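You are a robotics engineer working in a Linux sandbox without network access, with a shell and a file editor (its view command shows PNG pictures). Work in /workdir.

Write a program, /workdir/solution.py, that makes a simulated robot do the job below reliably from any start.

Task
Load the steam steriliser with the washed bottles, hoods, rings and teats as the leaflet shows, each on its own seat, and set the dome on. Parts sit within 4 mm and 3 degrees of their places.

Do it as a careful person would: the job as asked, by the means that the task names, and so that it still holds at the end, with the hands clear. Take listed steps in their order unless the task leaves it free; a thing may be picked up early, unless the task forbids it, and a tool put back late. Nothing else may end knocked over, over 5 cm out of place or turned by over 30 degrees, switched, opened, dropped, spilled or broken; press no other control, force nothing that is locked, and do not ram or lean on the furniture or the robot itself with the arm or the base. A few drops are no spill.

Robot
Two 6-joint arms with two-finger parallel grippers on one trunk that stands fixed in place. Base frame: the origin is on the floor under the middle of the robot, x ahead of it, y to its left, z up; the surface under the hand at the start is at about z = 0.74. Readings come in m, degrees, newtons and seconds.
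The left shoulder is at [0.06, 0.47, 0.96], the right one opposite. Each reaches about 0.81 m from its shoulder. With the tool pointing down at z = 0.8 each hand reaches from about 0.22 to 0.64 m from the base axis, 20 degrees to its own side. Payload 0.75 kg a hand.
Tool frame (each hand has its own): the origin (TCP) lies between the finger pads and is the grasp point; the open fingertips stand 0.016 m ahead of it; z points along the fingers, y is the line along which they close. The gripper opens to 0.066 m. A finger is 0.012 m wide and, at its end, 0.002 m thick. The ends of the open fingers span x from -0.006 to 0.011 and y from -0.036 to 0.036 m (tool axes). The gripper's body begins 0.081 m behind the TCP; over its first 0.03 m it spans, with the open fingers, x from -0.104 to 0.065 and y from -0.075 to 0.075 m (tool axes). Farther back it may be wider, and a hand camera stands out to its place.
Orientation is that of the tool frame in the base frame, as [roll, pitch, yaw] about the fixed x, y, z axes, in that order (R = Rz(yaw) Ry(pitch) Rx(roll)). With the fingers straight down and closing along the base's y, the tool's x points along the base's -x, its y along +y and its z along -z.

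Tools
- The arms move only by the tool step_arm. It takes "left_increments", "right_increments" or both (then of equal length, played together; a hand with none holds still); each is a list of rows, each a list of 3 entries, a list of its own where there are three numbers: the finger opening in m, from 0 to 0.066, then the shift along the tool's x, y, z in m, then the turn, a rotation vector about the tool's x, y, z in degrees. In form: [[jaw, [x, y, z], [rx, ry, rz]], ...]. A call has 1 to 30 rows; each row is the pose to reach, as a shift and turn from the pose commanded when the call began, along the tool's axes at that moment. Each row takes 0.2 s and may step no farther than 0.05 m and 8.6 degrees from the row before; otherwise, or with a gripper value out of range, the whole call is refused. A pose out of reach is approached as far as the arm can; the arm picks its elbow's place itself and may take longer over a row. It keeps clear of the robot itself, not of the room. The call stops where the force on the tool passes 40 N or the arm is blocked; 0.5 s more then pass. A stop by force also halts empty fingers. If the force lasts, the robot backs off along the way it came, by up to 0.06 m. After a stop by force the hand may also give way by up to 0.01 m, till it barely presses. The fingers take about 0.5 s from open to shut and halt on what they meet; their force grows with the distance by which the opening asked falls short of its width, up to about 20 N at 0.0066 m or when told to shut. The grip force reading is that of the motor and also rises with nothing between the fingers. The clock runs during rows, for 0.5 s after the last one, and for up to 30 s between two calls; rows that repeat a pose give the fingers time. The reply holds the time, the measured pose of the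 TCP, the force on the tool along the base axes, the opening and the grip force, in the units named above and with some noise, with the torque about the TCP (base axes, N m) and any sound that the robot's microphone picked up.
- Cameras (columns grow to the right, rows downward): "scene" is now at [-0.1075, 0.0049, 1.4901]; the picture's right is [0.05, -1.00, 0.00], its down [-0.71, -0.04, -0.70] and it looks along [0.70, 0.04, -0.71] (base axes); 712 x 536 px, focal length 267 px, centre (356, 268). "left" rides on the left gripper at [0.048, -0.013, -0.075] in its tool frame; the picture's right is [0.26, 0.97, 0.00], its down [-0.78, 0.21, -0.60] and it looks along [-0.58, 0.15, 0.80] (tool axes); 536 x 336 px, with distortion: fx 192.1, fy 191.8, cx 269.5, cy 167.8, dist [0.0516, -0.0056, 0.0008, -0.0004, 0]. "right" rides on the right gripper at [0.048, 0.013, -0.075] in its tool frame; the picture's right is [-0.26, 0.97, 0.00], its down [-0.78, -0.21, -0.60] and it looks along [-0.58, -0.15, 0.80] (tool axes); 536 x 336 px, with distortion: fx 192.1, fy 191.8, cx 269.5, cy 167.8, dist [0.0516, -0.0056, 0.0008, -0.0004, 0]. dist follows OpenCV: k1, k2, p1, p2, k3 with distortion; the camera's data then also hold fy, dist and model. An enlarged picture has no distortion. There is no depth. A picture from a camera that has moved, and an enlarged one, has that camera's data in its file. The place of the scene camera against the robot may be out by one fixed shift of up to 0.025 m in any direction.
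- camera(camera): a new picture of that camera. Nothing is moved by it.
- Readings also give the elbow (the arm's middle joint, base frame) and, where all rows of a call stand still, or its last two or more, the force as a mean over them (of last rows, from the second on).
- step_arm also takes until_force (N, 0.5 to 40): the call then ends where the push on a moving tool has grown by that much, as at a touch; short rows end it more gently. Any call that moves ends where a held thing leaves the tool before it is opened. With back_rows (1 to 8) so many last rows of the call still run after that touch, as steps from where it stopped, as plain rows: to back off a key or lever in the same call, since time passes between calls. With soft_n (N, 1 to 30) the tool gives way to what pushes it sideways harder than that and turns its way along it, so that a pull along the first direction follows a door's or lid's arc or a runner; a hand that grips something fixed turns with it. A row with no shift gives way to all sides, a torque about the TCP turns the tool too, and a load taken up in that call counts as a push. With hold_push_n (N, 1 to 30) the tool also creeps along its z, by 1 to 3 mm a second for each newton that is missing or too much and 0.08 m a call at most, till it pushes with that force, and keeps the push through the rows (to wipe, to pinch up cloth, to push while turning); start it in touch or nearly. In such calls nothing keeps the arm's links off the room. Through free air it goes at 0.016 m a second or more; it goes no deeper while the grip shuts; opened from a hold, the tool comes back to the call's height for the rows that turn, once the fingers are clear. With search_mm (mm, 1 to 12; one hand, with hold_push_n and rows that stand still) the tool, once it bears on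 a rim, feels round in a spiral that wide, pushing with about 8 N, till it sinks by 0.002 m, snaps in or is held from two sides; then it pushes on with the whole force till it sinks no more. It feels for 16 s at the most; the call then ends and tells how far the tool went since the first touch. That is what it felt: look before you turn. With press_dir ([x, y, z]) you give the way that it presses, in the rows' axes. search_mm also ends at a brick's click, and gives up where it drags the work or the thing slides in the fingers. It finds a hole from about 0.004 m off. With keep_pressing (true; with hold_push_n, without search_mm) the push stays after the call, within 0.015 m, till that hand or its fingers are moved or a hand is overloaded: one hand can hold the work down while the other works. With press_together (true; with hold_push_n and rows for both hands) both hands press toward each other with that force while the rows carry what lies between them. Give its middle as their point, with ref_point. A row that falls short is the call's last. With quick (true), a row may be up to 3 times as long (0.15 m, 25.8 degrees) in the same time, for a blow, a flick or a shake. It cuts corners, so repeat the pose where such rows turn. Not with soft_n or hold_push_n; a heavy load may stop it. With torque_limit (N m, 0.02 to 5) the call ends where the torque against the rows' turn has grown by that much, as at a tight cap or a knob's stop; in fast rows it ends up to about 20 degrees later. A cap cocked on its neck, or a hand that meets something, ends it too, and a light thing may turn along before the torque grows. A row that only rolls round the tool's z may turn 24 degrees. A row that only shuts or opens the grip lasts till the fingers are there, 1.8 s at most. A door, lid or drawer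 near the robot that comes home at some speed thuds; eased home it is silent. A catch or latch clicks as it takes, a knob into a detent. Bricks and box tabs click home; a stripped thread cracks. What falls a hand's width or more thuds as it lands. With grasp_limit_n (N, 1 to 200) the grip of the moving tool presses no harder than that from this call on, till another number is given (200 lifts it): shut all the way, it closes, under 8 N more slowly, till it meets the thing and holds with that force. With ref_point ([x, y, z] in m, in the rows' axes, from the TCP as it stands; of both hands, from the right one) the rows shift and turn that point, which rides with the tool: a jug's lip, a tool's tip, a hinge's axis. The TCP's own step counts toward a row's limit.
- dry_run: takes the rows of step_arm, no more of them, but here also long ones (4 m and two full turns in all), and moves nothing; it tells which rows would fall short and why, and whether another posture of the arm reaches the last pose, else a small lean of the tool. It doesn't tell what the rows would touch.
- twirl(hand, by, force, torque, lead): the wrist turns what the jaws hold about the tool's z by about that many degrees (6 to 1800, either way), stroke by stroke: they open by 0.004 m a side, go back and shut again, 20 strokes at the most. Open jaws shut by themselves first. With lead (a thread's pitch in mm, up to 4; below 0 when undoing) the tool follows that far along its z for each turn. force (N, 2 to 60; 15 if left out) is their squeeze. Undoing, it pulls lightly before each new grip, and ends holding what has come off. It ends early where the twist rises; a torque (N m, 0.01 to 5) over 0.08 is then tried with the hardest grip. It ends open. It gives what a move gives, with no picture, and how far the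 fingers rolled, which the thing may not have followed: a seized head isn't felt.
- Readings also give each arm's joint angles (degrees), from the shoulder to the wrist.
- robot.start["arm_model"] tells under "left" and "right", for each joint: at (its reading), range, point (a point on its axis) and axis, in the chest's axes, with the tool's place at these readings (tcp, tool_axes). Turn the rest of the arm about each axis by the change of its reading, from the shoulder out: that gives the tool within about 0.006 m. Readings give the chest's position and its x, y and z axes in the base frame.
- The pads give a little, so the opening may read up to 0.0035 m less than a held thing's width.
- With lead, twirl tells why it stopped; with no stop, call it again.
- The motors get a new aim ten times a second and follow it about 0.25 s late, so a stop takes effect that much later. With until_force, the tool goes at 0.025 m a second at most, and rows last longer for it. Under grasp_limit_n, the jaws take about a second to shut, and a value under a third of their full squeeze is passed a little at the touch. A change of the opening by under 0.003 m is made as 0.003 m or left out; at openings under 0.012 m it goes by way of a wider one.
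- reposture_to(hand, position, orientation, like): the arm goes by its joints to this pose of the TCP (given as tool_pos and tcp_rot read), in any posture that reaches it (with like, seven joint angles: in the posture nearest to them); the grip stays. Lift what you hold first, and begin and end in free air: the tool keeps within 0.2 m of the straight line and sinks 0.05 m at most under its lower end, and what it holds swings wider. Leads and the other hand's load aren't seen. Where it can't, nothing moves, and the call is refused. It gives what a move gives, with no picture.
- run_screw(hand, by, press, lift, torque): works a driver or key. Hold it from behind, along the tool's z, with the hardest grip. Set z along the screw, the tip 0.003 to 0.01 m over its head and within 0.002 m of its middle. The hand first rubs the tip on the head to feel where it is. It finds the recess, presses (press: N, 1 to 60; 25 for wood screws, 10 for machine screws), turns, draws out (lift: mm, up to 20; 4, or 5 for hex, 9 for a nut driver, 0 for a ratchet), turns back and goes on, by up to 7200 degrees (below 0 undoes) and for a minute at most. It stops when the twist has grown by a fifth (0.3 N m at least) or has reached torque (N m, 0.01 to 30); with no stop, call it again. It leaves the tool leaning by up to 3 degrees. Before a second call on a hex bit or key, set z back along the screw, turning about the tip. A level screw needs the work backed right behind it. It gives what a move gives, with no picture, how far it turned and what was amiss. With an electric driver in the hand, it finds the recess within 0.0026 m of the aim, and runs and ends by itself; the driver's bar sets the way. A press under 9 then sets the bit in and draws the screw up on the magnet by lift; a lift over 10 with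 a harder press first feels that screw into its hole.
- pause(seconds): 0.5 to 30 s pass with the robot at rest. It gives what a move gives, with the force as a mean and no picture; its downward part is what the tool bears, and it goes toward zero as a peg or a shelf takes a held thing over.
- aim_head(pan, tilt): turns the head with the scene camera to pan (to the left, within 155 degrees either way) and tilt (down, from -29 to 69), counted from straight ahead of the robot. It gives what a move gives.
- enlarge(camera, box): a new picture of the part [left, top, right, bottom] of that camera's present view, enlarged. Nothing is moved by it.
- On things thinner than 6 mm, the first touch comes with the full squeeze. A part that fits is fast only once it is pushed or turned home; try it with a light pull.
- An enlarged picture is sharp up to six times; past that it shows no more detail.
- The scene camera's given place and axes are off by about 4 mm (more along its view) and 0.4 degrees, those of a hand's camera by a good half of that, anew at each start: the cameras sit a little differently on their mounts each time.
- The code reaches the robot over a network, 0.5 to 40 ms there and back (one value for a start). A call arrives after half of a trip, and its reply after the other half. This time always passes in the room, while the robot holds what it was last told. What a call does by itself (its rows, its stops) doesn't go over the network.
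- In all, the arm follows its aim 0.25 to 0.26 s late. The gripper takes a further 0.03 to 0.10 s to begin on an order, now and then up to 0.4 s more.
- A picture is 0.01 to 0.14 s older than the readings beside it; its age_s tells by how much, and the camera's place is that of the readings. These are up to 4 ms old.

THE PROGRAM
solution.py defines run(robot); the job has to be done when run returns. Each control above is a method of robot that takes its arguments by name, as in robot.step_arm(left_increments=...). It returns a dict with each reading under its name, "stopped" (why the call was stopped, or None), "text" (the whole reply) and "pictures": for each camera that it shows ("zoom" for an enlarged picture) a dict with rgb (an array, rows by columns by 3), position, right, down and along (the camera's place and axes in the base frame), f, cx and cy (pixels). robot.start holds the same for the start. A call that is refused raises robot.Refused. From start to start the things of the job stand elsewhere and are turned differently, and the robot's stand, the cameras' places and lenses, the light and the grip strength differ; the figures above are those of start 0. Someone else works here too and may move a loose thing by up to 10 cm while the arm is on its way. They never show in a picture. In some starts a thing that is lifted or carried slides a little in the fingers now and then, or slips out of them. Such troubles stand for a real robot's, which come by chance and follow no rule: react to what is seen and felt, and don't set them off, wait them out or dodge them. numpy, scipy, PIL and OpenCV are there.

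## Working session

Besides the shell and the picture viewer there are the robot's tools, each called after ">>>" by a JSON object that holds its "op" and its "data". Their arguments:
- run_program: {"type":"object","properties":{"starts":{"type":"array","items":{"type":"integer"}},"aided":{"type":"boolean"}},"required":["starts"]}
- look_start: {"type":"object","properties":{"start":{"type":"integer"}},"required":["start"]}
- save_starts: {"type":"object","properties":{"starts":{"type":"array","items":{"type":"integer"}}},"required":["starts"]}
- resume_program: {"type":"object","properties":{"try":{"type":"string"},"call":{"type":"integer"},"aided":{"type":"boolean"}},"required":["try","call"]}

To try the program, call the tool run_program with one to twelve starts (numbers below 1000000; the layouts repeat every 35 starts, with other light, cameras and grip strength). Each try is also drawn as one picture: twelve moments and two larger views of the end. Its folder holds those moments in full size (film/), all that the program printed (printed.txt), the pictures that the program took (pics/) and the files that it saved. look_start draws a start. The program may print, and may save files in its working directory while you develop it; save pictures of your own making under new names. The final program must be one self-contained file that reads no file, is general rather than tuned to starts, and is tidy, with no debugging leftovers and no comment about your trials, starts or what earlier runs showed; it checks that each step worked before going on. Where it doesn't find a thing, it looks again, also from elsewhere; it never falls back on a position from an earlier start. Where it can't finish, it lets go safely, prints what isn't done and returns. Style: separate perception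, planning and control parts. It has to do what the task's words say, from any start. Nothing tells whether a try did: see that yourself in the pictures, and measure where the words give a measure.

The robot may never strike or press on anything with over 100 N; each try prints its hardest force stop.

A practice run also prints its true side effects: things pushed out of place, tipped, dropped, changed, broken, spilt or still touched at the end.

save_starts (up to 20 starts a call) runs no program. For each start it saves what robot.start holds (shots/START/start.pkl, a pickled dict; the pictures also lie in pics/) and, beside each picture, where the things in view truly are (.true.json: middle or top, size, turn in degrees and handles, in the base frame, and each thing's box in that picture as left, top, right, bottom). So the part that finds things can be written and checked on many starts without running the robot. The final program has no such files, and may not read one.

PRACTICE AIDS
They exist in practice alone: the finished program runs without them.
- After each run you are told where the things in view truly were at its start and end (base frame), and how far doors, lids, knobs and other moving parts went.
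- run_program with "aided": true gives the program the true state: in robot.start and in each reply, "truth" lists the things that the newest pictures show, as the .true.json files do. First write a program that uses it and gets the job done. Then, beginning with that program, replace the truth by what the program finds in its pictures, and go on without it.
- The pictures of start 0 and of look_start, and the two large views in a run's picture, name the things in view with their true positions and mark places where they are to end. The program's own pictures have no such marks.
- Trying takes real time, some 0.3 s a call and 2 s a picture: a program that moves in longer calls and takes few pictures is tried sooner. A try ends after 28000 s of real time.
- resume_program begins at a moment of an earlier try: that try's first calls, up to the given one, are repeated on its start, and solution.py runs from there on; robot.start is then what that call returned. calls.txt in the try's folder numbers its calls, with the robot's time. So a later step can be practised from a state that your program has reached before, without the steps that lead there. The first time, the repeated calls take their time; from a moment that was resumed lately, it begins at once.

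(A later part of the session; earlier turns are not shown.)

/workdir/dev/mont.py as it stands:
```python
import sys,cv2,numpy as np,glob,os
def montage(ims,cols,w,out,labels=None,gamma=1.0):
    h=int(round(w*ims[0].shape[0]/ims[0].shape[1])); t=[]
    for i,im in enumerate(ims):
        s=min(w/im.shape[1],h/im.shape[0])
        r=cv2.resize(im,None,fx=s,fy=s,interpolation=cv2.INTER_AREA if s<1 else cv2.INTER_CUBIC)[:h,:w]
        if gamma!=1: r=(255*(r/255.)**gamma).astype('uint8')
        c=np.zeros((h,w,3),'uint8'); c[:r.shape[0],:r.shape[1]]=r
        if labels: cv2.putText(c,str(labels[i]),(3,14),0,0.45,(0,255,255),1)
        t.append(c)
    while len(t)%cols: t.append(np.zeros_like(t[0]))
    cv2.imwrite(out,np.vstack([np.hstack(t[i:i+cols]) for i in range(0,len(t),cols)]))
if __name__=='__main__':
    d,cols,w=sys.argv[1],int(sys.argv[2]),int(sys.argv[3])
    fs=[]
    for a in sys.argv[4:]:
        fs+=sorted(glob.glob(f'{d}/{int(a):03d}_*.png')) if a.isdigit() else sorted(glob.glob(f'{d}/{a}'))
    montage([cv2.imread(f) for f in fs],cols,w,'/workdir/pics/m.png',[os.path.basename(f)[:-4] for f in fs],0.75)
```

```bash
cd /workdir && for s in 1 6 7; do echo == $s; grep -n -B16 -A2 "SETBACK the right" runs/017_start$s/trace.txt | cut -c1-220 | head -45; done
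```

```text
== 1
552-[504 672s]   orient r True sup 0.71 n 273 chi 1.3 (-12.6 2.0 5.7 1.7 0.2 -1.6) sd (0.4 0.4 0.4 0.0 0.1 0.1)
553-[505 674s]   travel r True sigma 3.6 left (12.4 -9.0 -19.4 -0.2 0.0 -1.1)
554-[506 674s]   orient r True sup 0.73 n 329 chi 0.4 (-0.6 -0.1 -0.4 -0.0 0.0 0.0) sd (0.2 0.2 0.1 0.0 0.1 0.1)
555-[506 674s] PICK dome right tilt 56 yaws 50 70 (0.524 -0.264 0.740) -> (0.414 0.101 0.800)
556-[507 679s]   travel r True sigma 6.4 left (2.2 0.4 0.8 -0.5 -0.5 -0.1)
557-[508 679s]   orient r True sup 0.74 n 48 chi 0.6 (-1.4 -1.9 -1.4 -0.3 0.2 -0.1) sd (2.9 3.9 2.5 0.4 0.4 0.5)
558-[509 680s]   travel r True sigma 4.0 left (-1.0 2.7 0.3 -0.2 -0.0 0.6)
559-[510 680s]   orient r True sup 0.73 n 53 chi 0.3 (-0.2 -0.1 -0.0 0.0 0.0 0.0) sd (2.8 3.6 2.4 0.4 0.4 0.5)
560-[511 681s]   travel r True sigma 3.7 left (-0.5 1.6 -0.4 0.4 0.3 -0.1)
561-[512 681s]   orient r True sup 0.72 n 41 chi 0.7 (0.1 0.1 0.1 0.0 0.0 -0.0) sd (2.8 3.5 2.4 0.4 0.4 0.5)
562-[513 682s]   travel r True sigma 3.7 left (0.3 -0.3 0.1 -0.3 -0.4 0.0)
563-[514 682s]   orient r True sup 0.67 n 51 chi 0.6 (-0.0 -0.1 -0.1 -0.0 0.0 -0.0) sd (2.7 3.2 2.4 0.3 0.3 0.4)
564-[515 683s]   travel r True sigma 3.5 left (0.3 -0.4 1.4 -0.2 -0.3 0.2)
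565-[516 683s]   orient r True sup 0.71 n 52 chi 0.7 (0.0 -0.1 0.1 0.0 0.0 -0.0) sd (2.7 3.0 2.3 0.3 0.3 0.4)
566-[517 684s]   travel r True sigma 3.4 left (-0.3 0.8 1.4 0.1 -0.2 -0.0)
567-[518 684s]   orient r True sup 0.76 n 48 chi 0.4 (0.1 -0.1 0.1 0.0 0.0 -0.0) sd (2.7 2.9 2.3 0.3 0.3 0.4)
568:[518 684s] SETBACK the right hand could not get its bearings
569-Setback: the right hand could not get its bearings.
570-[519 689s]   travel r True sigma 6.7 left (-0.7 4.1 1.0 0.1 0.3 0.1)
== 6
539-[505 647s]   orient r True sup 0.78 n 873 chi 1.0 (-13.0 -3.3 0.9 1.7 0.4 -0.4) sd (0.3 0.4 0.4 0.1 0.1 0.0)
540-[506 649s]   travel r True sigma 2.5 left (10.8 -9.2 -16.5 -0.5 0.0 -1.2)
541-[507 649s]   orient r True sup 0.78 n 738 chi 1.2 (-0.2 -1.1 -0.2 0.1 -0.1 -0.2) sd (0.3 0.3 0.3 0.1 0.1 0.0)
542-[507 649s] PICK dome right tilt 30 yaws 30 40 (0.580 -0.294 0.740) -> (0.350 -0.119 0.740)
543-[508 653s]   travel r True sigma 6.2 left (0.8 0.3 4.0 -0.2 -0.5 -0.6)
544-[509 653s]   orient r True sup 0.80 n 49 chi 0.5 (-1.6 -0.3 -0.4 0.1 0.0 0.3) sd (3.0 3.8 2.3 0.4 0.5 0.5)
545-[510 654s]   travel r True sigma 4.1 left (-0.5 1.0 -2.0 -0.6 -0.2 0.2)
546-[511 654s]   orient r True sup 0.73 n 66 chi 0.4 (0.3 -0.8 -0.3 0.1 -0.0 0.0) sd (2.8 3.3 2.2 0.3 0.4 0.4)
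547-[512 655s]   travel r True sigma 3.7 left (-1.8 2.9 -0.8 -0.1 0.2 0.7)
548-[513 655s]   orient r True sup 0.75 n 52 chi 0.6 (-0.0 0.0 0.1 0.0 -0.1 0.0) sd (2.7 3.0 2.2 0.3 0.4 0.4)
549-[514 656s]   travel r True sigma 3.5 left (-1.0 1.6 1.3 -0.0 -0.1 0.5)
550-[515 656s]   orient r True sup 0.75 n 48 chi 0.4 (0.2 -0.3 -0.2 0.0 -0.0 0.0) sd (2.6 2.9 2.1 0.3 0.4 0.4)
551-[516 657s]   travel r True sigma 3.5 left (0.3 0.9 1.2 0.2 -0.4 0.1)
552-[517 657s]   orient r True sup 0.81 n 50 chi 0.6 (-0.2 -0.2 -0.2 0.0 0.0 0.0) sd (2.6 2.8 2.1 0.3 0.4 0.4)
553-[518 658s]   travel r True sigma 3.4 left (-0.5 0.8 1.5 0.1 -0.0 0.1)
554-[519 658s]   orient r True sup 0.76 n 47 chi 0.4 (-0.1 -0.1 -0.2 0.0 -0.0 0.0) sd (2.6 2.7 2.0 0.3 0.4 0.4)
555:[519 658s] SETBACK the right hand could not get its bearings
556-Setback: the right hand could not get its bearings.
557-[520 663s]   travel r True sigma 6.4 left (1.0 0.9 1.8 -0.2 0.4 -0.2)
== 7
593-[569 758s]   orient r True sup 0.73 n 402 chi 1.8 (-8.0 -5.1 5.5 3.6 2.4 -2.4) sd (0.3 0.3 0.3 0.1 0.1 0.1)
594-[570 760s]   travel r True sigma 3.3 left (13.9 -9.4 -16.1 -0.4 -0.1 -1.3)
595-[571 760s]   orient r True sup 0.75 n 421 chi 0.8 (-0.2 -1.1 -1.7 -0.0 -0.0 0.1) sd (0.2 0.1 0.1 0.0 0.1 0.1)
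596-[571 760s] PICK dome right tilt 50 yaws 50 60 (0.481 -0.272 0.740) -> (0.371 0.093 0.800)
597-[572 766s]   travel r True sigma 6.8 left (3.1 -0.5 0.4 0.0 -0.7 -0.4)
598-[573 766s]   orient r True sup 0.76 n 78 chi 0.3 (1.0 0.1 0.4 0.1 -0.0 -0.2) sd (3.3 3.3 2.6 0.4 0.4 0.5)
599-[574 766s]   travel r True sigma 3.7 left (0.6 0.9 2.7 -0.1 -0.2 0.4)
600-[575 766s]   orient r True sup 0.76 n 71 chi 0.3 (0.1 0.5 0.0 -0.0 0.0 -0.0) sd (3.3 2.9 2.5 0.4 0.4 0.5)
601-[576 768s]   travel r True sigma 3.5 left (0.6 0.9 0.5 0.3 -0.3 0.1)
602-[577 768s]   orient r True sup 0.76 n 69 chi 0.1 (-0.0 -0.1 0.0 -0.0 0.0 -0.0) sd (3.2 2.7 2.5 0.4 0.4 0.5)
603-[578 769s]   travel r True sigma 3.4 left (0.7 -0.8 -0.5 -0.2 -0.2 -0.0)
604-[579 769s]   orient r True sup 0.75 n 82 chi 0.5 (-0.0 0.2 0.0 -0.0 0.0 -0.0) sd (3.2 2.4 2.4 0.4 0.3 0.5)
605-[580 770s]   travel r True sigma 3.4 left (0.0 -0.4 -0.6 -0.1 -0.0 -0.0)
606-[581 770s]   orient r True sup 0.77 n 81 chi 0.8 (-0.2 -0.1 -0.1 -0.0 -0.0 -0.0) sd (3.2 2.2 2.3 0.4 0.3 0.5)
607-[582 771s]   travel r True sigma 3.4 left (-0.5 1.0 0.0 0.0 0.1 -0.0)
608-[583 771s]   orient r True sup 0.74 n 74 chi 1.0 (-0.0 0.1 0.2 0.0 0.0 -0.0) sd (3.2 2.1 2.3 0.3 0.3 0.5)
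609:[583 771s] SETBACK the right hand could not get its bearings
610-Setback: the right hand could not get its bearings.
611-[584 775s]   travel r True sigma 6.0 left (-0.8 5.1 1.6 0.0 0.4 0.7)
612-[590 775s] SURVEY 20 ste 0.83/0.82 0.0|dom 0.97/0.96 0.0|rac* 0.55/0.57 0.2|rin* 0.86/0.83 0.2|rin* 0.84/0.82 0.1|rin* 0.85/0.85 0.0|rin* 0.86/0.81 0.2|tea* 0.76/0.77 0.1|tea* 0.79/0.79 0.2|tea* 0.80/0.79 0.1|tea* 0.
613-[590 775s] PICK dome right tilt 50 yaws 50 60 (0.481 -0.272 0.740) -> (0.371 0.093 0.800)
614-[591 781s]   travel r True sigma 3.3 left (-1.1 -1.5 -7.3 -0.1 -0.2 0.0)
615-[592 781s]   orient r True sup 0.75 n 104 chi 0.3 (-0.1 0.0 -0.0 -0.0 -0.0 -0.0) sd (3.1 1.9 2.1 0.3 0.3 0.4)
616-[593 782s]   travel r True sigma 3.3 left (1.1 -4.7 -4.7 -0.1 -0.0 -0.8)
617-[594 782s]   orient r True sup 0.75 n 97 chi 0.4 (0.1 -0.0 0.1 0.0 0.0 -0.0) sd (3.0 1.8 2.1 0.3 0.3 0.4)
618-[595 783s]   travel r True sigma 3.3 left (1.3 -2.5 -2.5 0.1 0.3 -0.0)
619-[596 783s]   orient r True sup 0.74 n 82 chi 0.2 (-0.1 0.1 0.1 -0.0 -0.0 0.0) sd (3.0 1.7 2.0 0.3 0.3 0.4)
620-[597 784s]   travel r True sigma 3.2 left (2.0 -2.3 -1.6 -0.0 -0.1 -0.2)
621-[598 784s]   orient r True sup 0.75 n 83 chi 0.5 (-0.1 0.0 0.1 -0.0 0.0 0.0) sd (3.0 1.7 2.0 0.3 0.3 0.4)
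622-[599 785s]   travel r True sigma 3.2 left (1.5 -1.2 -0.8 -0.1 -0.2 -0.3)
623-[600 785s]   orient r True sup 0.79 n 82 chi 0.1 (-0.1 0.0 -0.0 0.0 -0.0 -0.0) sd (3.0 1.6 2.0 0.3 0.3 0.4)
624-[601 786s]   travel r True sigma 3.2 left (-0.2 -0.8 -1.1 -0.0 0.2 -0.1)
625-[602 786s]   orient r True sup 0.76 n 79 chi 0.5 (0.2 0.0 -0.0 -0.0 -0.0 -0.0) sd (3.0 1.6 2.0 0.3 0.3 0.4)
626:[602 786s] SETBACK the right hand could not get its bearings
627-Setback: the right hand could not get its bearings.
628-[603 790s]   travel r True sigma 5.8 left (0.7 3.2 1.3 -0.2 -0.0 0.8)
--
657-[635 823s]   travel l True sigma 0.6 left (0.4 -0.3 -21.9 -0.1 0.0 0.4)
658-[636 830s]   travel l True sigma 1.4 left (0.4 3.4 5.5 1.4 0.0 0.1)
659-[642 830s] SURVEY 20 ste 0.80/0.80 0.0|dom 0.96/0.96 0.0|rac* 0.59/0.59 0.0|rin* 0.87/0.85 0.5|rin* 0.86/0.80 0.9|rin* 0.84/0.84 0.2|rin* 0.87/0.84 0.5|tea* 0.70/0.72 0.6|tea* 0.79/0.79 0.7|tea* 0.79/0.79 0.8|tea* 0.
660-[642 830s] PICK dome right tilt 50 yaws 50 60 (0.481 -0.272 0.740) -> (0.371 0.093 0.800)
661-[643 835s]   travel r True sigma 3.1 left (-0.3 -1.9 -8.6 0.1 0.2 -0.3)
662-[644 835s]   orient r True sup 0.75 n 101 chi 0.4 (-0.1 -0.2 0.1 -0.0 -0.0 -0.0) sd (2.9 1.5 1.9 0.3 0.3 0.4)
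663-[645 836s]   travel r True sigma 3.1 left (0.1 -3.7 -5.5 0.0 0.2 -0.3)
664-[646 836s]   orient r True sup 0.72 n 92 chi 0.3 (-0.2 -0.1 0.1 -0.0 -0.0 -0.0) sd (2.9 1.5 1.9 0.3 0.3 0.4)
```

```bash
cd /workdir && sed -n 1,22p runs/017_start2/trace.txt | cut -c1-330; for s in 1 2 4 6 7 9; do echo == $s; grep -E "REST|PUT" runs/017_start$s/trace.txt | cut -c1-150 | awk 'NR%2==1{a=$0; next}{print a; print $0}' | grep -E "rack|ring|teat|dome" | sed 's/\[[0-9]* [0-9]*s\]//' | paste - - ; done
```

```text
[1 4s]   travel l True sigma 21.8 left (0.2 0.6 2.7 1.0 0.4 0.2)
[2 10s]   travel r True sigma 21.6 left (1.7 -0.4 2.1 -1.3 -0.2 -0.2)
[10 10s]   refit steriliser  scene True sup 0.88 n 971 chi 0.7 (-0.9 -0.2 3.0 -0.2 0.3 -0.0) sd (0.3 0.1 0.3 0.1 0.1 0.1)
[10 10s] SURVEY 20 
[10 10s] PICK hood left tilt 56 yaws -80 0 (0.410 0.455 0.744) -> (0.376 -0.032 0.800)
[11 22s]   travel l True sigma 27.5 left (-0.6 3.6 -99.9 0.1 -0.2 0.5)
[12 22s]   orient l False sup 0.32 n 679 chi 1.6 (-11.1 -6.4 -8.2 1.7 0.3 -4.5) sd (0.6 0.3 0.5 0.1 0.2 0.1)
[13 23s]   travel l True sigma 27.5 left (-0.4 3.3 -98.6 -0.1 -0.1 0.5)
[14 23s]   orient l True sup 0.65 n 1461 chi 2.3 (-5.7 -11.9 -4.1 3.3 1.2 -6.1) sd (0.3 0.1 0.2 0.0 0.1 0.0)
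[15 25s]   travel l True sigma 3.3 left (-0.5 2.9 -47.9 0.1 -0.0 0.6)
[16 25s]   orient l True sup 0.66 n 1061 chi 1.1 (-0.1 -0.1 0.9 0.0 -0.1 -0.2) sd (0.3 0.1 0.2 0.0 0.1 0.0)
[16 25s]   refit hood   True sup 0.64 n 28 chi 0.1 (0.0 0.4 0.0 0.0 0.0 0.0) sd (0.3 0.5 0.8)
[17 28s]   travel l True sigma 4.1 left (-0.2 0.9 -48.5 -0.3 -0.3 0.2)
[18 28s]   orient l True sup 0.67 n 774 chi 0.9 (-0.4 -1.1 -1.0 -0.2 -0.3 0.1) sd (0.2 0.2 0.1 0.0 0.1 0.0)
[19 29s]   bring 1 calls, z 83.2 left (0.1 1.0 -0.2 0.0 0.1 0.1) F [-3.6, -3.0, 1.9] jaw 61.0
[20 31s]   bring 1 calls, z 35.6 left (-0.2 0.1 0.6 0.0 0.0 0.1) F [-3.5, -1.1, 2.3] jaw 61.0
[21 31s]   orient l True sup 0.69 n 367 chi 1.3 (-0.5 -0.4 -0.3 -0.2 0.0 -0.0) sd (0.2 0.3 0.1 0.1 0.0 0.0)
[21 31s]   refit hood   False sup 0.00 n 0 chi 0.9 (-0.5 0.3 -0.7 0.0 0.0 0.0) sd (1.0 1.3 0.5)
[21 31s] SETBACK the hood is not where it was
Setback: the hood is not where it was.
[22 37s]   travel l True sigma 4.0 left (3.7 -2.5 2.3 0.3 -0.2 -1.0)
[30 37s] SURVEY 20 ste 0.87/0.87 0.0|tra 0.77/0.79 0.3|dom 0.96/0.96 0.1|rac 0.79/0.79 0.0|rin 0.94/0.94 0.0|rin 0.93/0.94 0.0|rin 0.93/0.93 0.0|rin 0.93/0.93 0.0|tea 0.62/0.65 0.0|tea 0.64/0.74 0.0|tea 0.68/0.73 0.0|tea 0.66/0.66 0.0|bot 0.77/0.77 0.0|bot 0.76/0.75 0.0|bot 0.78/0.77 0.1|bot 0.80/0.79 0.1|hoo 0.83/0.83 0.1|hoo 0
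== 1
 PUT rack  grip error (0.3 0.1 0.5 -0.1 -0.0 -0.1)	 REST rack  level 0.77 askew 0.77 n 347 (0.3 0.2 0.1 0.2) askew (0.3 0.2 0.1 0.2) sd 0.1
 PUT ring  grip error (-0.1 0.0 1.3 0.3 -0.1 -0.0)	 REST ring  level 0.90 askew 0.90 n 98 (0.4 0.1 0.1 0.0) askew (0.5 0.1 0.2 0.0) sd 0.6
 PUT ring  grip error (-1.9 0.1 -0.7 0.1 -0.4 -0.3)	 REST ring  level 0.87 askew 0.89 n 96 (0.5 0.1 0.0 0.0) askew (0.5 0.1 0.3 0.0) sd 1.1
 PUT ring  grip error (1.1 0.0 -0.2 0.1 0.3 0.3)	 REST ring  level 0.84 askew 0.84 n 99 (0.4 0.2 0.1 0.0) askew (0.3 0.3 0.8 0.0) sd 1.1
 PUT ring  grip error (0.9 0.2 1.2 -0.3 0.1 -0.3)	 REST ring  level 0.93 askew 0.93 n 98 (0.5 0.1 0.0 0.0) askew (0.6 0.2 0.2 0.0) sd 0.6
 PUT teat  grip error (-1.2 0.4 -0.7 -0.2 -0.3 -0.1)	 REST teat  level 0.77 askew 0.74 n 82 (0.7 0.0 0.1 0.0) askew (0.7 0.1 1.4 0.0) sd 1.2
 PUT teat  grip error (0.4 0.4 0.3 -0.2 -0.2 -0.1)	 REST teat  level 0.74 askew 0.74 n 98 (0.4 0.2 0.1 0.0) askew (0.5 0.3 0.2 0.0) sd 0.5
 PUT teat  grip error (-1.0 0.0 -0.6 0.3 -0.5 0.3)	 REST teat  level 0.73 askew 0.69 n 91 (1.0 0.3 0.2 0.0) askew (0.9 0.3 0.8 0.0) sd 0.6
 PUT teat  grip error (-1.0 0.3 -0.5 -0.2 -0.5 0.2)	 REST teat  level 0.84 askew 0.85 n 88 (0.6 0.1 0.1 0.0) askew (0.6 0.1 0.3 0.0) sd 0.7
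 PUT dome  grip error (-1.5 0.8 0.2 0.2 -0.1 0.4)	 REST dome  level 0.76 askew 0.75 n 191 (0.5 0.1 0.1 0.0) askew (0.6 0.1 0.1 0.0) sd 0.1
== 2
 PUT rack  grip error (0.3 0.1 -0.4 -0.3 -0.2 0.0)	 REST rack  level 0.79 askew 0.79 n 344 (0.2 0.4 0.1 0.2) askew (0.2 0.5 0.1 0.2) sd 0.2
 PUT ring  grip error (0.2 0.1 -0.4 0.1 0.1 0.1)	 REST ring  level 0.82 askew 0.83 n 99 (0.7 0.2 0.0 0.0) askew (0.8 0.2 0.2 0.0) sd 1.1
 PUT ring  grip error (-0.1 0.0 0.5 0.2 0.1 -0.2)	 REST ring  level 0.88 askew 0.87 n 99 (0.8 0.1 0.1 0.0) askew (0.8 0.1 0.5 0.0) sd 0.6
 PUT ring  grip error (-0.0 0.2 0.5 -0.4 -0.3 0.4)	 REST ring  level 0.83 askew 0.74 n 100 (0.6 0.1 0.0 0.0) askew (0.6 0.0 2.6 0.0) sd 1.3
 PUT ring  grip error (-0.8 0.1 -0.6 0.3 -0.2 -0.2)	 REST ring  level 0.81 askew 0.80 n 97 (1.2 0.3 0.1 0.0) askew (1.2 0.3 0.4 0.0) sd 1.1
 PUT teat  grip error (1.0 0.1 0.8 -0.5 -0.0 0.4)	 REST teat  level 0.71 askew 0.70 n 81 (0.5 0.0 0.1 0.0) askew (2.7 1.0 1.4 0.0) sd 1.5
 PUT teat  grip error (-0.7 0.3 1.2 -0.5 -0.2 -0.2)	 REST teat  level 0.82 askew 0.83 n 90 (0.7 0.3 0.0 0.0) askew (0.9 0.6 0.3 0.0) sd 0.7
 PUT teat  grip error (-0.6 -0.2 -0.2 0.4 -0.3 0.1)	 REST teat  level 0.76 askew 0.76 n 93 (0.9 0.2 0.2 0.0) askew (0.9 0.1 0.6 0.0) sd 0.6
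 PUT teat  grip error (0.3 0.2 0.1 -0.6 -0.2 0.2)	 REST teat  level 0.88 askew 0.88 n 90 (0.7 0.1 0.1 0.0) askew (0.7 0.3 0.4 0.0) sd 0.8
 PUT dome  grip error (-0.2 -1.3 -0.1 0.2 -0.1 -0.0)	 REST dome  level 0.71 askew 0.70 n 178 (0.2 0.2 0.0 0.0) askew (0.3 0.2 0.1 0.0) sd 0.1
== 4
 PUT rack  grip error (-0.3 0.1 -0.5 0.1 0.1 0.1)	 REST rack  level 0.62 askew 0.62 n 424 (1.4 0.3 0.2 0.3) askew (1.4 0.3 0.3 0.3) sd 0.1
 PUT ring  grip error (-1.2 0.2 -0.2 -0.4 0.3 -0.0)	 REST ring  level 0.84 askew 0.83 n 99 (0.6 0.2 0.3 0.0) askew (0.5 0.2 0.7 0.0) sd 0.5
 PUT ring  grip error (-0.8 0.1 -2.3 0.1 -0.0 0.1)	 REST ring  level 0.92 askew 0.91 n 99 (0.4 0.3 0.2 0.0) askew (0.5 0.4 0.6 0.0) sd 0.5
 PUT ring  grip error (-0.2 0.2 0.6 -0.3 0.2 -0.1)	 REST ring  level 0.83 askew 0.80 n 98 (0.3 0.2 0.1 0.0) askew (0.3 0.2 0.3 0.0) sd 1.1
 PUT ring  grip error (0.4 0.1 -1.1 0.1 0.0 0.2)	 REST ring  level 0.78 askew 0.75 n 97 (1.6 0.3 0.1 0.0) askew (1.6 0.4 0.3 0.0) sd 1.2
 PUT teat  grip error (1.0 0.3 0.3 -0.4 -0.1 0.1)	 REST teat  level 0.81 askew 0.80 n 90 (0.7 0.1 0.2 0.0) askew (0.8 0.2 0.7 0.0) sd 1.2
 PUT teat  grip error (-1.6 0.4 -0.5 -0.2 -0.3 -0.0)	 REST teat  level 0.76 askew 0.77 n 92 (0.6 0.3 0.2 0.0) askew (0.6 0.5 0.3 0.0) sd 0.7
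 PUT teat  grip error (1.1 0.3 0.2 -0.3 -0.5 0.2)	 REST teat  level 0.81 askew 0.81 n 90 (0.2 0.1 0.0 0.0) askew (0.2 0.5 0.3 0.0) sd 1.0
 PUT teat  grip error (-1.0 0.2 -0.3 -0.2 -0.4 -0.1)	 REST teat  level 0.71 askew 0.72 n 92 (0.3 0.1 0.2 0.0) askew (0.3 0.2 0.4 0.0) sd 0.5
 PUT dome  grip error (0.8 -0.8 0.3 -0.2 -0.1 -0.4)	 REST dome  level 0.72 askew 0.71 n 217 (0.8 0.2 0.2 0.0) askew (0.9 0.2 0.2 0.0) sd 0.1
== 6
 PUT rack  grip error (-0.3 0.1 -1.3 -0.1 0.2 0.1)	 REST rack  level 0.75 askew 0.74 n 380 (0.8 0.3 0.1 0.0) askew (0.8 0.3 0.1 0.1) sd 0.1
 PUT ring  grip error (-0.3 0.1 -0.4 0.4 -0.0 0.2)	 REST ring  level 0.90 askew 0.91 n 98 (0.7 0.3 0.1 0.0) askew (0.8 0.4 0.4 0.0) sd 0.6
 PUT ring  grip error (0.8 0.2 -0.9 -0.6 0.2 -0.3)	 REST ring  level 0.85 askew 0.85 n 98 (0.5 0.5 0.1 0.0) askew (0.5 0.6 0.2 0.0) sd 0.7
 PUT ring  grip error (1.6 0.2 0.8 -0.3 0.3 0.1)	 REST ring  level 0.82 askew 0.80 n 99 (0.8 0.1 0.1 0.0) askew (0.8 0.2 0.8 0.0) sd 1.1
 PUT ring  grip error (0.2 -0.0 -0.2 0.2 -0.3 -0.2)	 REST ring  level 0.79 askew 0.78 n 100 (0.1 0.1 0.1 0.0) askew (0.1 0.1 0.9 0.0) sd 1.3
 PUT teat  grip error (-0.2 0.3 0.4 0.6 -0.4 -0.0)	 REST teat  level 0.85 askew 0.87 n 62 (0.8 0.1 0.1 0.0) askew (0.9 0.1 0.3 0.0) sd 1.9
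 PUT teat  grip error (-0.4 0.3 -0.7 -0.2 -0.1 0.2)	 REST teat  level 0.73 askew 0.73 n 86 (0.3 0.0 0.1 0.0) askew (0.2 0.6 1.6 0.0) sd 1.1
 PUT teat  grip error (0.5 0.2 -1.1 -0.0 -0.1 0.0)	 REST teat  level 0.82 askew 0.80 n 90 (0.8 0.3 0.1 0.0) askew (0.6 0.5 0.3 0.0) sd 0.7
 PUT teat  grip error (-1.7 0.3 -0.1 0.0 -0.6 0.1)	 REST teat  level 0.74 askew 0.74 n 90 (0.6 0.1 0.1 0.0) askew (0.6 0.2 0.2 0.0) sd 0.6
 PUT dome  grip error (-1.3 -1.0 1.8 0.2 -0.7 -0.0)	 REST dome  level 0.83 askew 0.83 n 378 (1.9 0.7 0.4 0.0) askew (2.0 0.7 0.4 0.0) sd 0.1
 PUT dome  grip error (-1.2 -0.6 0.0 0.1 -0.3 -0.1)	 REST dome  level 0.88 askew 0.88 n 392 (0.8 0.2 0.3 0.0) askew (0.8 0.2 0.3 0.0) sd 0.1
 PUT dome  grip error (-1.6 0.8 0.7 -0.2 -0.5 0.1)	 REST dome  level 0.72 askew 0.71 n 216 (0.8 0.1 0.0 0.0) askew (0.9 0.1 0.1 0.0) sd 0.1
== 7
 PUT rack  grip error (0.9 -0.1 0.7 0.1 0.2 -0.4)	 REST rack  level 0.73 askew 0.73 n 332 (0.2 0.5 0.1 0.0) askew (0.2 0.5 0.1 0.0) sd 0.2
 PUT ring  grip error (0.6 0.2 -1.1 -0.3 -0.4 0.1)	 REST ring  level 0.83 askew 0.83 n 99 (0.8 0.1 0.1 0.0) askew (0.9 0.1 0.8 0.0) sd 1.0
 PUT ring  grip error (-1.0 0.2 -0.0 -0.2 -0.3 0.1)	 REST ring  level 0.79 askew 0.80 n 98 (1.5 0.1 0.0 0.0) askew (1.6 0.1 0.1 0.0) sd 1.0
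 PUT ring  grip error (-0.4 0.1 -0.1 0.1 -0.2 0.0)	 REST ring  level 0.80 askew 0.76 n 99 (1.1 0.2 0.0 0.0) askew (1.3 0.5 1.1 0.0) sd 1.1
 PUT ring  grip error (-0.5 0.1 -1.5 -0.0 -0.5 -0.4)	 REST ring  level 0.79 askew 0.79 n 99 (1.0 0.5 0.0 0.0) askew (1.1 0.7 0.6 0.0) sd 1.0
 PUT teat  grip error (0.4 0.0 0.0 0.6 0.2 0.2)	 REST teat  level 0.72 askew 0.72 n 96 (1.2 0.0 0.1 0.0) askew (1.2 0.0 0.2 0.0) sd 0.6
 PUT teat  grip error (0.5 0.3 -1.7 -0.0 -0.0 -0.3)	 REST teat  level 0.73 askew 0.74 n 94 (1.3 0.5 0.1 0.0) askew (1.2 0.6 0.2 0.0) sd 0.6
 PUT teat  grip error (1.4 0.4 -0.6 0.0 -0.0 0.1)	 REST teat  level 0.74 askew 0.74 n 95 (1.1 0.1 0.3 0.0) askew (1.2 0.2 0.9 0.0) sd 0.6
 PUT teat  grip error (-0.9 0.2 -0.9 0.1 -0.4 -0.3)	 REST teat  level 0.73 askew 0.74 n 92 (0.5 0.6 0.3 0.0) askew (0.8 1.1 1.0 0.0) sd 0.5
 PUT ring  grip error (-0.5 0.2 -1.8 -0.1 -0.2 0.2)	 REST ring  level 0.84 askew 0.85 n 99 (1.7 0.2 0.1 0.0) askew (1.8 0.3 0.5 0.0) sd 1.0
 PUT ring  grip error (-0.3 0.2 -0.3 -0.2 -0.4 -0.0)	 REST ring  level 0.85 askew 0.85 n 99 (0.9 0.0 0.0 0.0) askew (1.1 0.0 0.9 0.0) sd 1.1
 PUT dome  grip error (-1.1 0.5 1.2 -0.3 -0.5 -0.3)	 REST dome  level 0.74 askew 0.74 n 188 (0.6 0.3 0.2 0.0) askew (0.6 0.3 0.2 0.0) sd 0.1
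== 9
 PUT rack  grip error (0.3 0.2 0.6 -0.2 0.0 0.1)	 REST rack  level 0.69 askew 0.69 n 373 (0.7 0.2 0.1 0.1) askew (0.7 0.2 0.1 0.1) sd 0.1
 PUT ring  grip error (-0.5 0.2 0.7 0.1 -0.6 -0.4)	 REST ring  level 0.91 askew 0.91 n 98 (0.3 0.1 0.1 0.0) askew (0.1 0.2 0.5 0.0) sd 0.6
 PUT ring  grip error (1.4 0.2 0.2 0.3 0.6 0.1)	 REST ring  level 0.89 askew 0.87 n 97 (0.4 0.1 0.2 0.0) askew (0.7 0.0 0.7 0.0) sd 0.6
 PUT ring  grip error (-1.8 0.2 -1.0 -0.2 -0.3 0.2)	 REST ring  level 0.87 askew 0.87 n 98 (1.3 0.2 0.0 0.0) askew (1.2 0.2 0.2 0.0) sd 0.9
 PUT ring  grip error (0.1 0.0 -0.2 0.2 0.1 0.1)	 REST ring  level 0.76 askew 0.71 n 97 (0.2 0.3 0.1 0.0) askew (0.3 0.4 1.0 0.0) sd 1.2
 PUT teat  grip error (-1.2 0.3 -0.1 0.2 -0.2 -0.1)	 REST teat  level 0.87 askew 0.87 n 62 (0.5 0.0 0.0 0.0) askew (0.6 0.0 0.2 0.0) sd 1.8
 PUT teat  grip error (0.9 0.5 -0.2 -0.3 -0.0 0.1)	 REST teat  level 0.74 askew 0.71 n 92 (0.1 0.1 0.1 0.0) askew (0.1 0.4 0.2 0.0) sd 0.9
 PUT teat  grip error (0.0 0.3 -0.8 0.0 0.3 0.1)	 REST teat  level 0.78 askew 0.78 n 89 (1.1 0.3 0.2 0.0) askew (1.1 0.3 0.7 0.0) sd 0.7
 PUT teat  grip error (0.5 0.5 1.2 -0.2 0.0 -0.1)	 REST teat  level 0.72 askew 0.73 n 94 (0.8 0.0 0.1 0.0) askew (0.8 0.0 0.2 0.0) sd 0.5
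 PUT dome REPLANNED grip error (-7.5 2.0 -3.5 -0.8 -1.4 -0.1)	 REST dome  level 0.85 askew 0.85 n 369 (1.1 0.0 0.2 0.0) askew (1.1 0.0 0.2 0.0) sd 0.1
 PUT dome  grip error (-2.1 -0.1 1.4 -0.1 -0.7 -0.2)	 REST dome  level 0.72 askew 0.71 n 197 (0.7 0.0 0.1 0.0) askew (0.8 0.1 0.1 0.0) sd 0.1
```

```bash
cd /workdir && ls runs/017_start7 | grep -v "^[vs][0-9]" ; grep SURVEY runs/017_start7/trace.txt | cut -c1-420; cat dev/common.py; cat dev/v1.py
```

```text
calls.txt
film
film.png
log.pkl
pics
printed.txt
solution.py
trace.txt
[8 9s] SURVEY 19 
[45 63s] SURVEY 20 ste 0.89/0.89 0.1|dom 0.96/0.96 0.2|rac 0.76/0.76 0.0|rin 0.91/0.91 0.1|rin 0.96/0.96 0.1|rin 0.94/0.94 0.0|rin 0.93/0.92 0.0|tea 0.79/0.81 0.0|tea 0.80/0.86 0.2|tea 0.86/0.84 0.1|tea 0.84/0.84 0.0|bot 0.82/0.82 0.2|bot 0.80/0.82 0.2|bot 0.80/0.81 0.2|bot 0.80/0.81 0.2|hoo 0.85/0.85 1.8|hoo 0.90/0.90 0.1|hoo 0.83/0.85 0.0|hoo 0.83/0.83 0.0
[153 209s] SURVEY 20 ste 0.89/0.89 0.1|dom 0.96/0.96 0.0|rac 0.76/0.76 0.0|rin 0.93/0.93 0.0|rin 0.98/0.98 0.0|rin 0.93/0.93 0.0|rin 0.91/0.91 0.0|tea 0.82/0.86 0.0|tea 0.80/0.85 0.0|tea 0.84/0.84 0.0|tea 0.82/0.81 0.0|bot 0.85/0.84 0.1|bot 0.81/0.81 0.0|bot 0.80/0.80 0.1|bot 0.82/0.82 0.1|hoo* 0.81/0.79 0.0|hoo* 0.77/0.84 0.4|hoo* 0.76/0.78 0.2|hoo* 0.80/0.80 0.1|tra 0.52/0.53 0.2
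[273 367s] SURVEY 20 ste 0.80/0.80 0.1|dom 0.98/0.98 0.0|rac 0.76/0.76 0.0|rin 0.92/0.91 0.0|rin 0.98/0.98 0.1|rin 0.93/0.94 0.0|rin 0.91/0.91 0.0|tea 0.79/0.81 0.0|tea 0.80/0.81 0.0|tea 0.86/0.85 0.0|tea 0.82/0.82 0.1|bot* 0.90/0.90 0.7|bot* 0.82/0.82 0.6|bot* 0.74/0.75 0.2|bot* 0.76/0.75 0.1|hoo* 0.85/0.82 0.2|hoo* 0.85/0.76 0.5|hoo* 0.80/0.78 0.5|hoo* 0.00/0.00 0.0|tra 0.44/0.45 0.2|GONE
[309 413s] SURVEY 20 ste 0.82/0.81 0.1|dom 0.96/0.96 0.0|rac* 0.82/0.82 0.5|rin 0.93/0.92 0.0|rin 0.96/0.96 0.1|rin 0.95/0.95 0.0|rin 0.92/0.92 0.1|tea 0.82/0.83 0.0|tea 0.78/0.82 0.0|tea 0.86/0.85 0.0|tea 0.82/0.82 0.0|tra 0.72/0.75 0.2
[417 562s] SURVEY 20 ste 0.81/0.81 0.0|dom 0.96/0.96 0.0|rac* 0.78/0.78 0.4|rin* 0.84/0.78 0.6|rin* 0.89/0.85 2.5|rin* 0.86/0.83 0.4|rin* 0.86/0.81 0.4|tea 0.78/0.83 0.0|tea 0.79/0.82 0.1|tea 0.86/0.86 0.1|tea 0.81/0.81 0.1|tra 0.75/0.75 0.1
[539 715s] SURVEY 20 ste 0.81/0.81 0.0|dom 0.97/0.97 0.0|rac* 0.58/0.57 0.2|rin* 0.85/0.85 1.4|rin* 0.82/0.78 1.3|rin* 0.82/0.81 1.7|rin* 0.84/0.82 1.1|tea* 0.78/0.79 1.3|tea* 0.81/0.81 0.8|tea* 0.84/0.84 0.2|tea* 0.80/0.80 0.2|tra 0.74/0.75 0.1
[567 749s] SURVEY 20 ste 0.82/0.81 0.0|dom 0.96/0.95 0.0|rac* 0.56/0.61 0.3|rin* 0.86/0.82 1.3|rin* 0.84/0.83 1.8|rin* 0.82/0.82 0.2|rin* 0.85/0.84 1.0|tea* 0.72/0.74 1.1|tea* 0.79/0.79 1.7|tea* 0.80/0.80 1.6|tea* 0.87/0.85 1.6|tra 0.73/0.75 0.1
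[590 775s] SURVEY 20 ste 0.83/0.82 0.0|dom 0.97/0.96 0.0|rac* 0.55/0.57 0.2|rin* 0.86/0.83 0.2|rin* 0.84/0.82 0.1|rin* 0.85/0.85 0.0|rin* 0.86/0.81 0.2|tea* 0.76/0.77 0.1|tea* 0.79/0.79 0.2|tea* 0.80/0.79 0.1|tea* 0.85/0.85 0.2|tra 0.73/0.75 0.1
[609 790s] SURVEY 20 ste 0.82/0.82 0.0|dom 0.97/0.97 0.0|rac* 0.60/0.55 0.3|rin* 0.87/0.84 1.4|rin* 0.83/0.84 1.4|rin* 0.86/0.84 1.8|rin* 0.84/0.84 1.4|tea* 0.72/0.75 1.7|tea* 0.78/0.79 1.3|tea* 0.79/0.79 1.4|tea* 0.87/0.88 1.8|tra 0.73/0.73 0.1
[642 830s] SURVEY 20 ste 0.80/0.80 0.0|dom 0.96/0.96 0.0|rac* 0.59/0.59 0.0|rin* 0.87/0.85 0.5|rin* 0.86/0.80 0.9|rin* 0.84/0.84 0.2|rin* 0.87/0.84 0.5|tea* 0.70/0.72 0.6|tea* 0.79/0.79 0.7|tea* 0.79/0.79 0.8|tea* 0.82/0.84 0.8|tra 0.75/0.76 0.0
[661 845s] SURVEY 20 ste 0.81/0.81 0.0|dom 0.97/0.97 0.0|rac* 0.59/0.57 0.0|rin* 0.83/0.83 0.1|rin* 0.85/0.78 0.0|rin* 0.82/0.82 0.0|rin* 0.87/0.85 0.1|tea* 0.71/0.72 0.1|tea* 0.78/0.79 0.1|tea* 0.79/0.79 0.0|tea* 0.82/0.82 0.1|tra 0.75/0.74 0.0
[732 912s] SURVEY 20 ste 0.75/0.74 0.3|dom* 0.74/0.76 0.2|tra 0.65/0.68 0.1
import pickle,glob,json,sys,os,time
for _f in sorted(glob.glob('/workdir/src/*.py')): exec(open(_f).read())
exec(open('/workdir/dev/hooks.py').read().split('# ---- patches')[0])
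sys.path.insert(0,'/workdir/dev')
from mont import montage
def load_run(run):
    run=glob.glob(f'/workdir/runs/{run}')[0]
    log,start=pickle.load(open(run+'/log.pkl','rb'))
    return run,log,start
def pic_data(run,entry):
    (c,d),=entry[4]['pictures'].items()
    f=glob.glob(f'{run}/pics/{entry[1]+1:03d}_{c}.*g')[0]
    return {**d,'rgb':cv2.imread(f)[:,:,::-1].copy()}
def mosaic(run,entries):
    ds=[pic_data(run,e) for e in entries]
    cols=sum(d['cy']==ds[0]['cy'] for d in ds)
    return {**ds[0],'rgb':np.vstack([np.hstack([d['rgb'] for d in ds[i:i+cols]]) for i in range(0,len(ds),cols)])}
KINDS={k.name:k for k in (TRAY,STERILISER,RACK,DOME,HOOD,BOTTLE,RING,TEAT)}
def truth_things(truth):
    out=[]
    for t in truth:
        k=[k for n,k in KINDS.items() if n in t['name']][-1] if 'dome' not in t['name'] else DOME
        out.append(Thing(k,upright([*t['centre'][:2],TABLE+(k.count>1)*.004],t['yaw']+90 if k.period else 0)))
    return out
def ba(make,G,free,views,its=(5,3,2,2),spread_=None):
    """make(G)->list of shapes (one per thing in each view); views: (picture, things, frame, unknowns)"""
    for reach in its:
        H=np.eye(len(free))*.05; g=np.zeros(len(free)); keep=[]; st=[]
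        base=make(G); alts=[make({**G,k:G[k]+1e-4}) for k in free]
        for pic,things,shown,frame,U in views:
            for t in things:
                if t.kind.name in base: t.shape=base[t.kind.name]
            A=np.eye(U.shape[1]); B=np.zeros((U.shape[1],len(free))); bp=np.zeros(U.shape[1]); home=frame.local
            for t in shown:
                o=Outline(pic,t,things)
                if len(o)<5: continue
                off,sure=o.match(reach); eye=inverse(o.place())[:3,3]; Jp=[]
                for u in U.T:
                    frame.local=twisted(home,u*1e-4); Jp.append(np.sum((o.project()-o.pixels)*o.normals,1)/1e-4)
                frame.local=home; Jp=np.array(Jp).T; Jg=np.zeros((len(o),len(free)))
                if t.kind.name in base:
                    allp=t.shape.edges(eye).points; idx=[np.argmin(np.abs(allp-p).sum(1)) for p in o.points]
                    for i,a in enumerate(alts):
                        q=a[t.kind.name].edges(eye).points
                        if len(q)==len(allp): Jg[:,i]=np.sum((pic.project(apply(o.place(),q[idx]))-o.pixels)*o.normals,1)/1e-4
                w=sure**2/(1+(off/max(.6,reach/2))**2)**2
                A+=Jp.T@(w[:,None]*Jp); B+=Jp.T@(w[:,None]*Jg); bp+=Jp.T@(w*off); H+=Jg.T@(w[:,None]*Jg); g+=Jg.T@(w*off)
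                st.append((np.sqrt((w*off**2).sum()/(w.sum()+1e-9)),((sure>.4)&(abs(off)<1.2)).mean()))
            Ai=np.linalg.inv(A); H-=B.T@Ai@B; g-=B.T@Ai@bp; keep.append((frame,U,Ai,B,bp))
        d=np.linalg.solve(H,g)
        for k,x in zip(free,d): G[k]+=x
        for frame,U,Ai,B,bp in keep: frame.local=twisted(frame.local,U@(Ai@(bp-B@d)))
    print('rms,support',np.mean(st,0)); print(', '.join(f'{k}={G[k]:.2f}({s:.2f})' for k,s in zip(free,np.sqrt(np.diag(np.linalg.inv(H))))))
def pic_files(run,log):
    calls=[e for e in log if e[0]=='call' and e[2] in('camera','enlarge')]
    files=sorted((f for f in glob.glob(run+'/pics/*.png') if not os.path.basename(f).startswith('000')),key=lambda f:int(os.path.basename(f).split('_')[0]))
    return {c[1]:(c,f) for c,f in zip(calls,files)}
def data_of(entry):
    c,f=entry; (k,d),=c[4]['pictures'].items()
    return {**d,'rgb':cv2.imread(f)[:,:,::-1].copy()}
def restore(snap,entry):
    """things, tools, picture of a logged state"""
    side=entry[0][3]['camera']; tools={s:Frame(v[0].copy()) for s,v in snap['arms'].items()}
    things=[]
    for n,p,par in snap['things']:
        t=Thing(KINDS[n],p.copy())
        if par: t.attach(tools[par[0]])
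        things.append(t)
    pic=Picture(data_of(entry),Frame(snap['arms'][side][1].copy(),tools[side]))
    for prism in finger_prisms(snap['arms'][side][3]): pic.cover(apply(tools[side].place,prism.reshape(-1,3)))
    return things,tools,pic
def scene_of(run,log,n,snap):
    P=pic_files(run,log); es=[]
    while n in P and P[n][0][2]=='enlarge': es.insert(0,P[n]); n-=1
    ds=[data_of(e) for e in es]
    cols=sum(d['cy']==ds[0]['cy'] for d in ds)
    d={**ds[0],'rgb':np.vstack([np.hstack([d['rgb'] for d in ds[i:i+cols]]) for i in range(0,len(ds),cols)])}
    return Picture(d,Frame(snap['scene'].copy()))
def things_of(snap): return Room(Thing(KINDS[n],p.copy()) for n,p,_ in snap['things'])
# crops round a kind in hand pictures: run kind n n n
exec(open('/workdir/dev/common.py').read())
run,log,start=load_run(sys.argv[1]); P=pic_files(run,log); ims=[]; name=sys.argv[2]
for n in map(int,sys.argv[3:]):
    snap=[e for e in log if e[0]=='state' and e[1]==n][-1][3]
    things,tools,pic=restore(snap,P[n]); side=P[n][0][3]['camera']
    t=min((t for t in things if t.kind.name==name),key=lambda t:norm(t.position-tools[side].position))
    c=pic.project(apply(inverse(pic.camera.place),apply(t.place,t.shape.middle)))
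    h=int(max(48,1.3*t.shape.radius/norm(t.position-pic.camera.position)*192)); x,y=np.clip(c.astype(int),h,pic.size-h); s=480/(2*h)
    raw=data_of(P[n])['rgb'][:,:,::-1]; raw=(255*(raw/255.)**0.7).astype('uint8')
    a=cv2.resize(raw[y-h:y+h,x-h:x+h],(480,480),interpolation=cv2.INTER_CUBIC)
    b=draw(pic,things,things,s)[int((y-h)*s):int((y-h)*s)+480,int((x-h)*s):int((x-h)*s)+480]
    b=cv2.resize(b,(480,480)); cv2.putText(a,str(n),(5,20),0,.7,(0,255,255),2)
    ims.append(np.vstack([a,b]))
cv2.imwrite('/tmp/v.jpg',np.hstack(ims))
```

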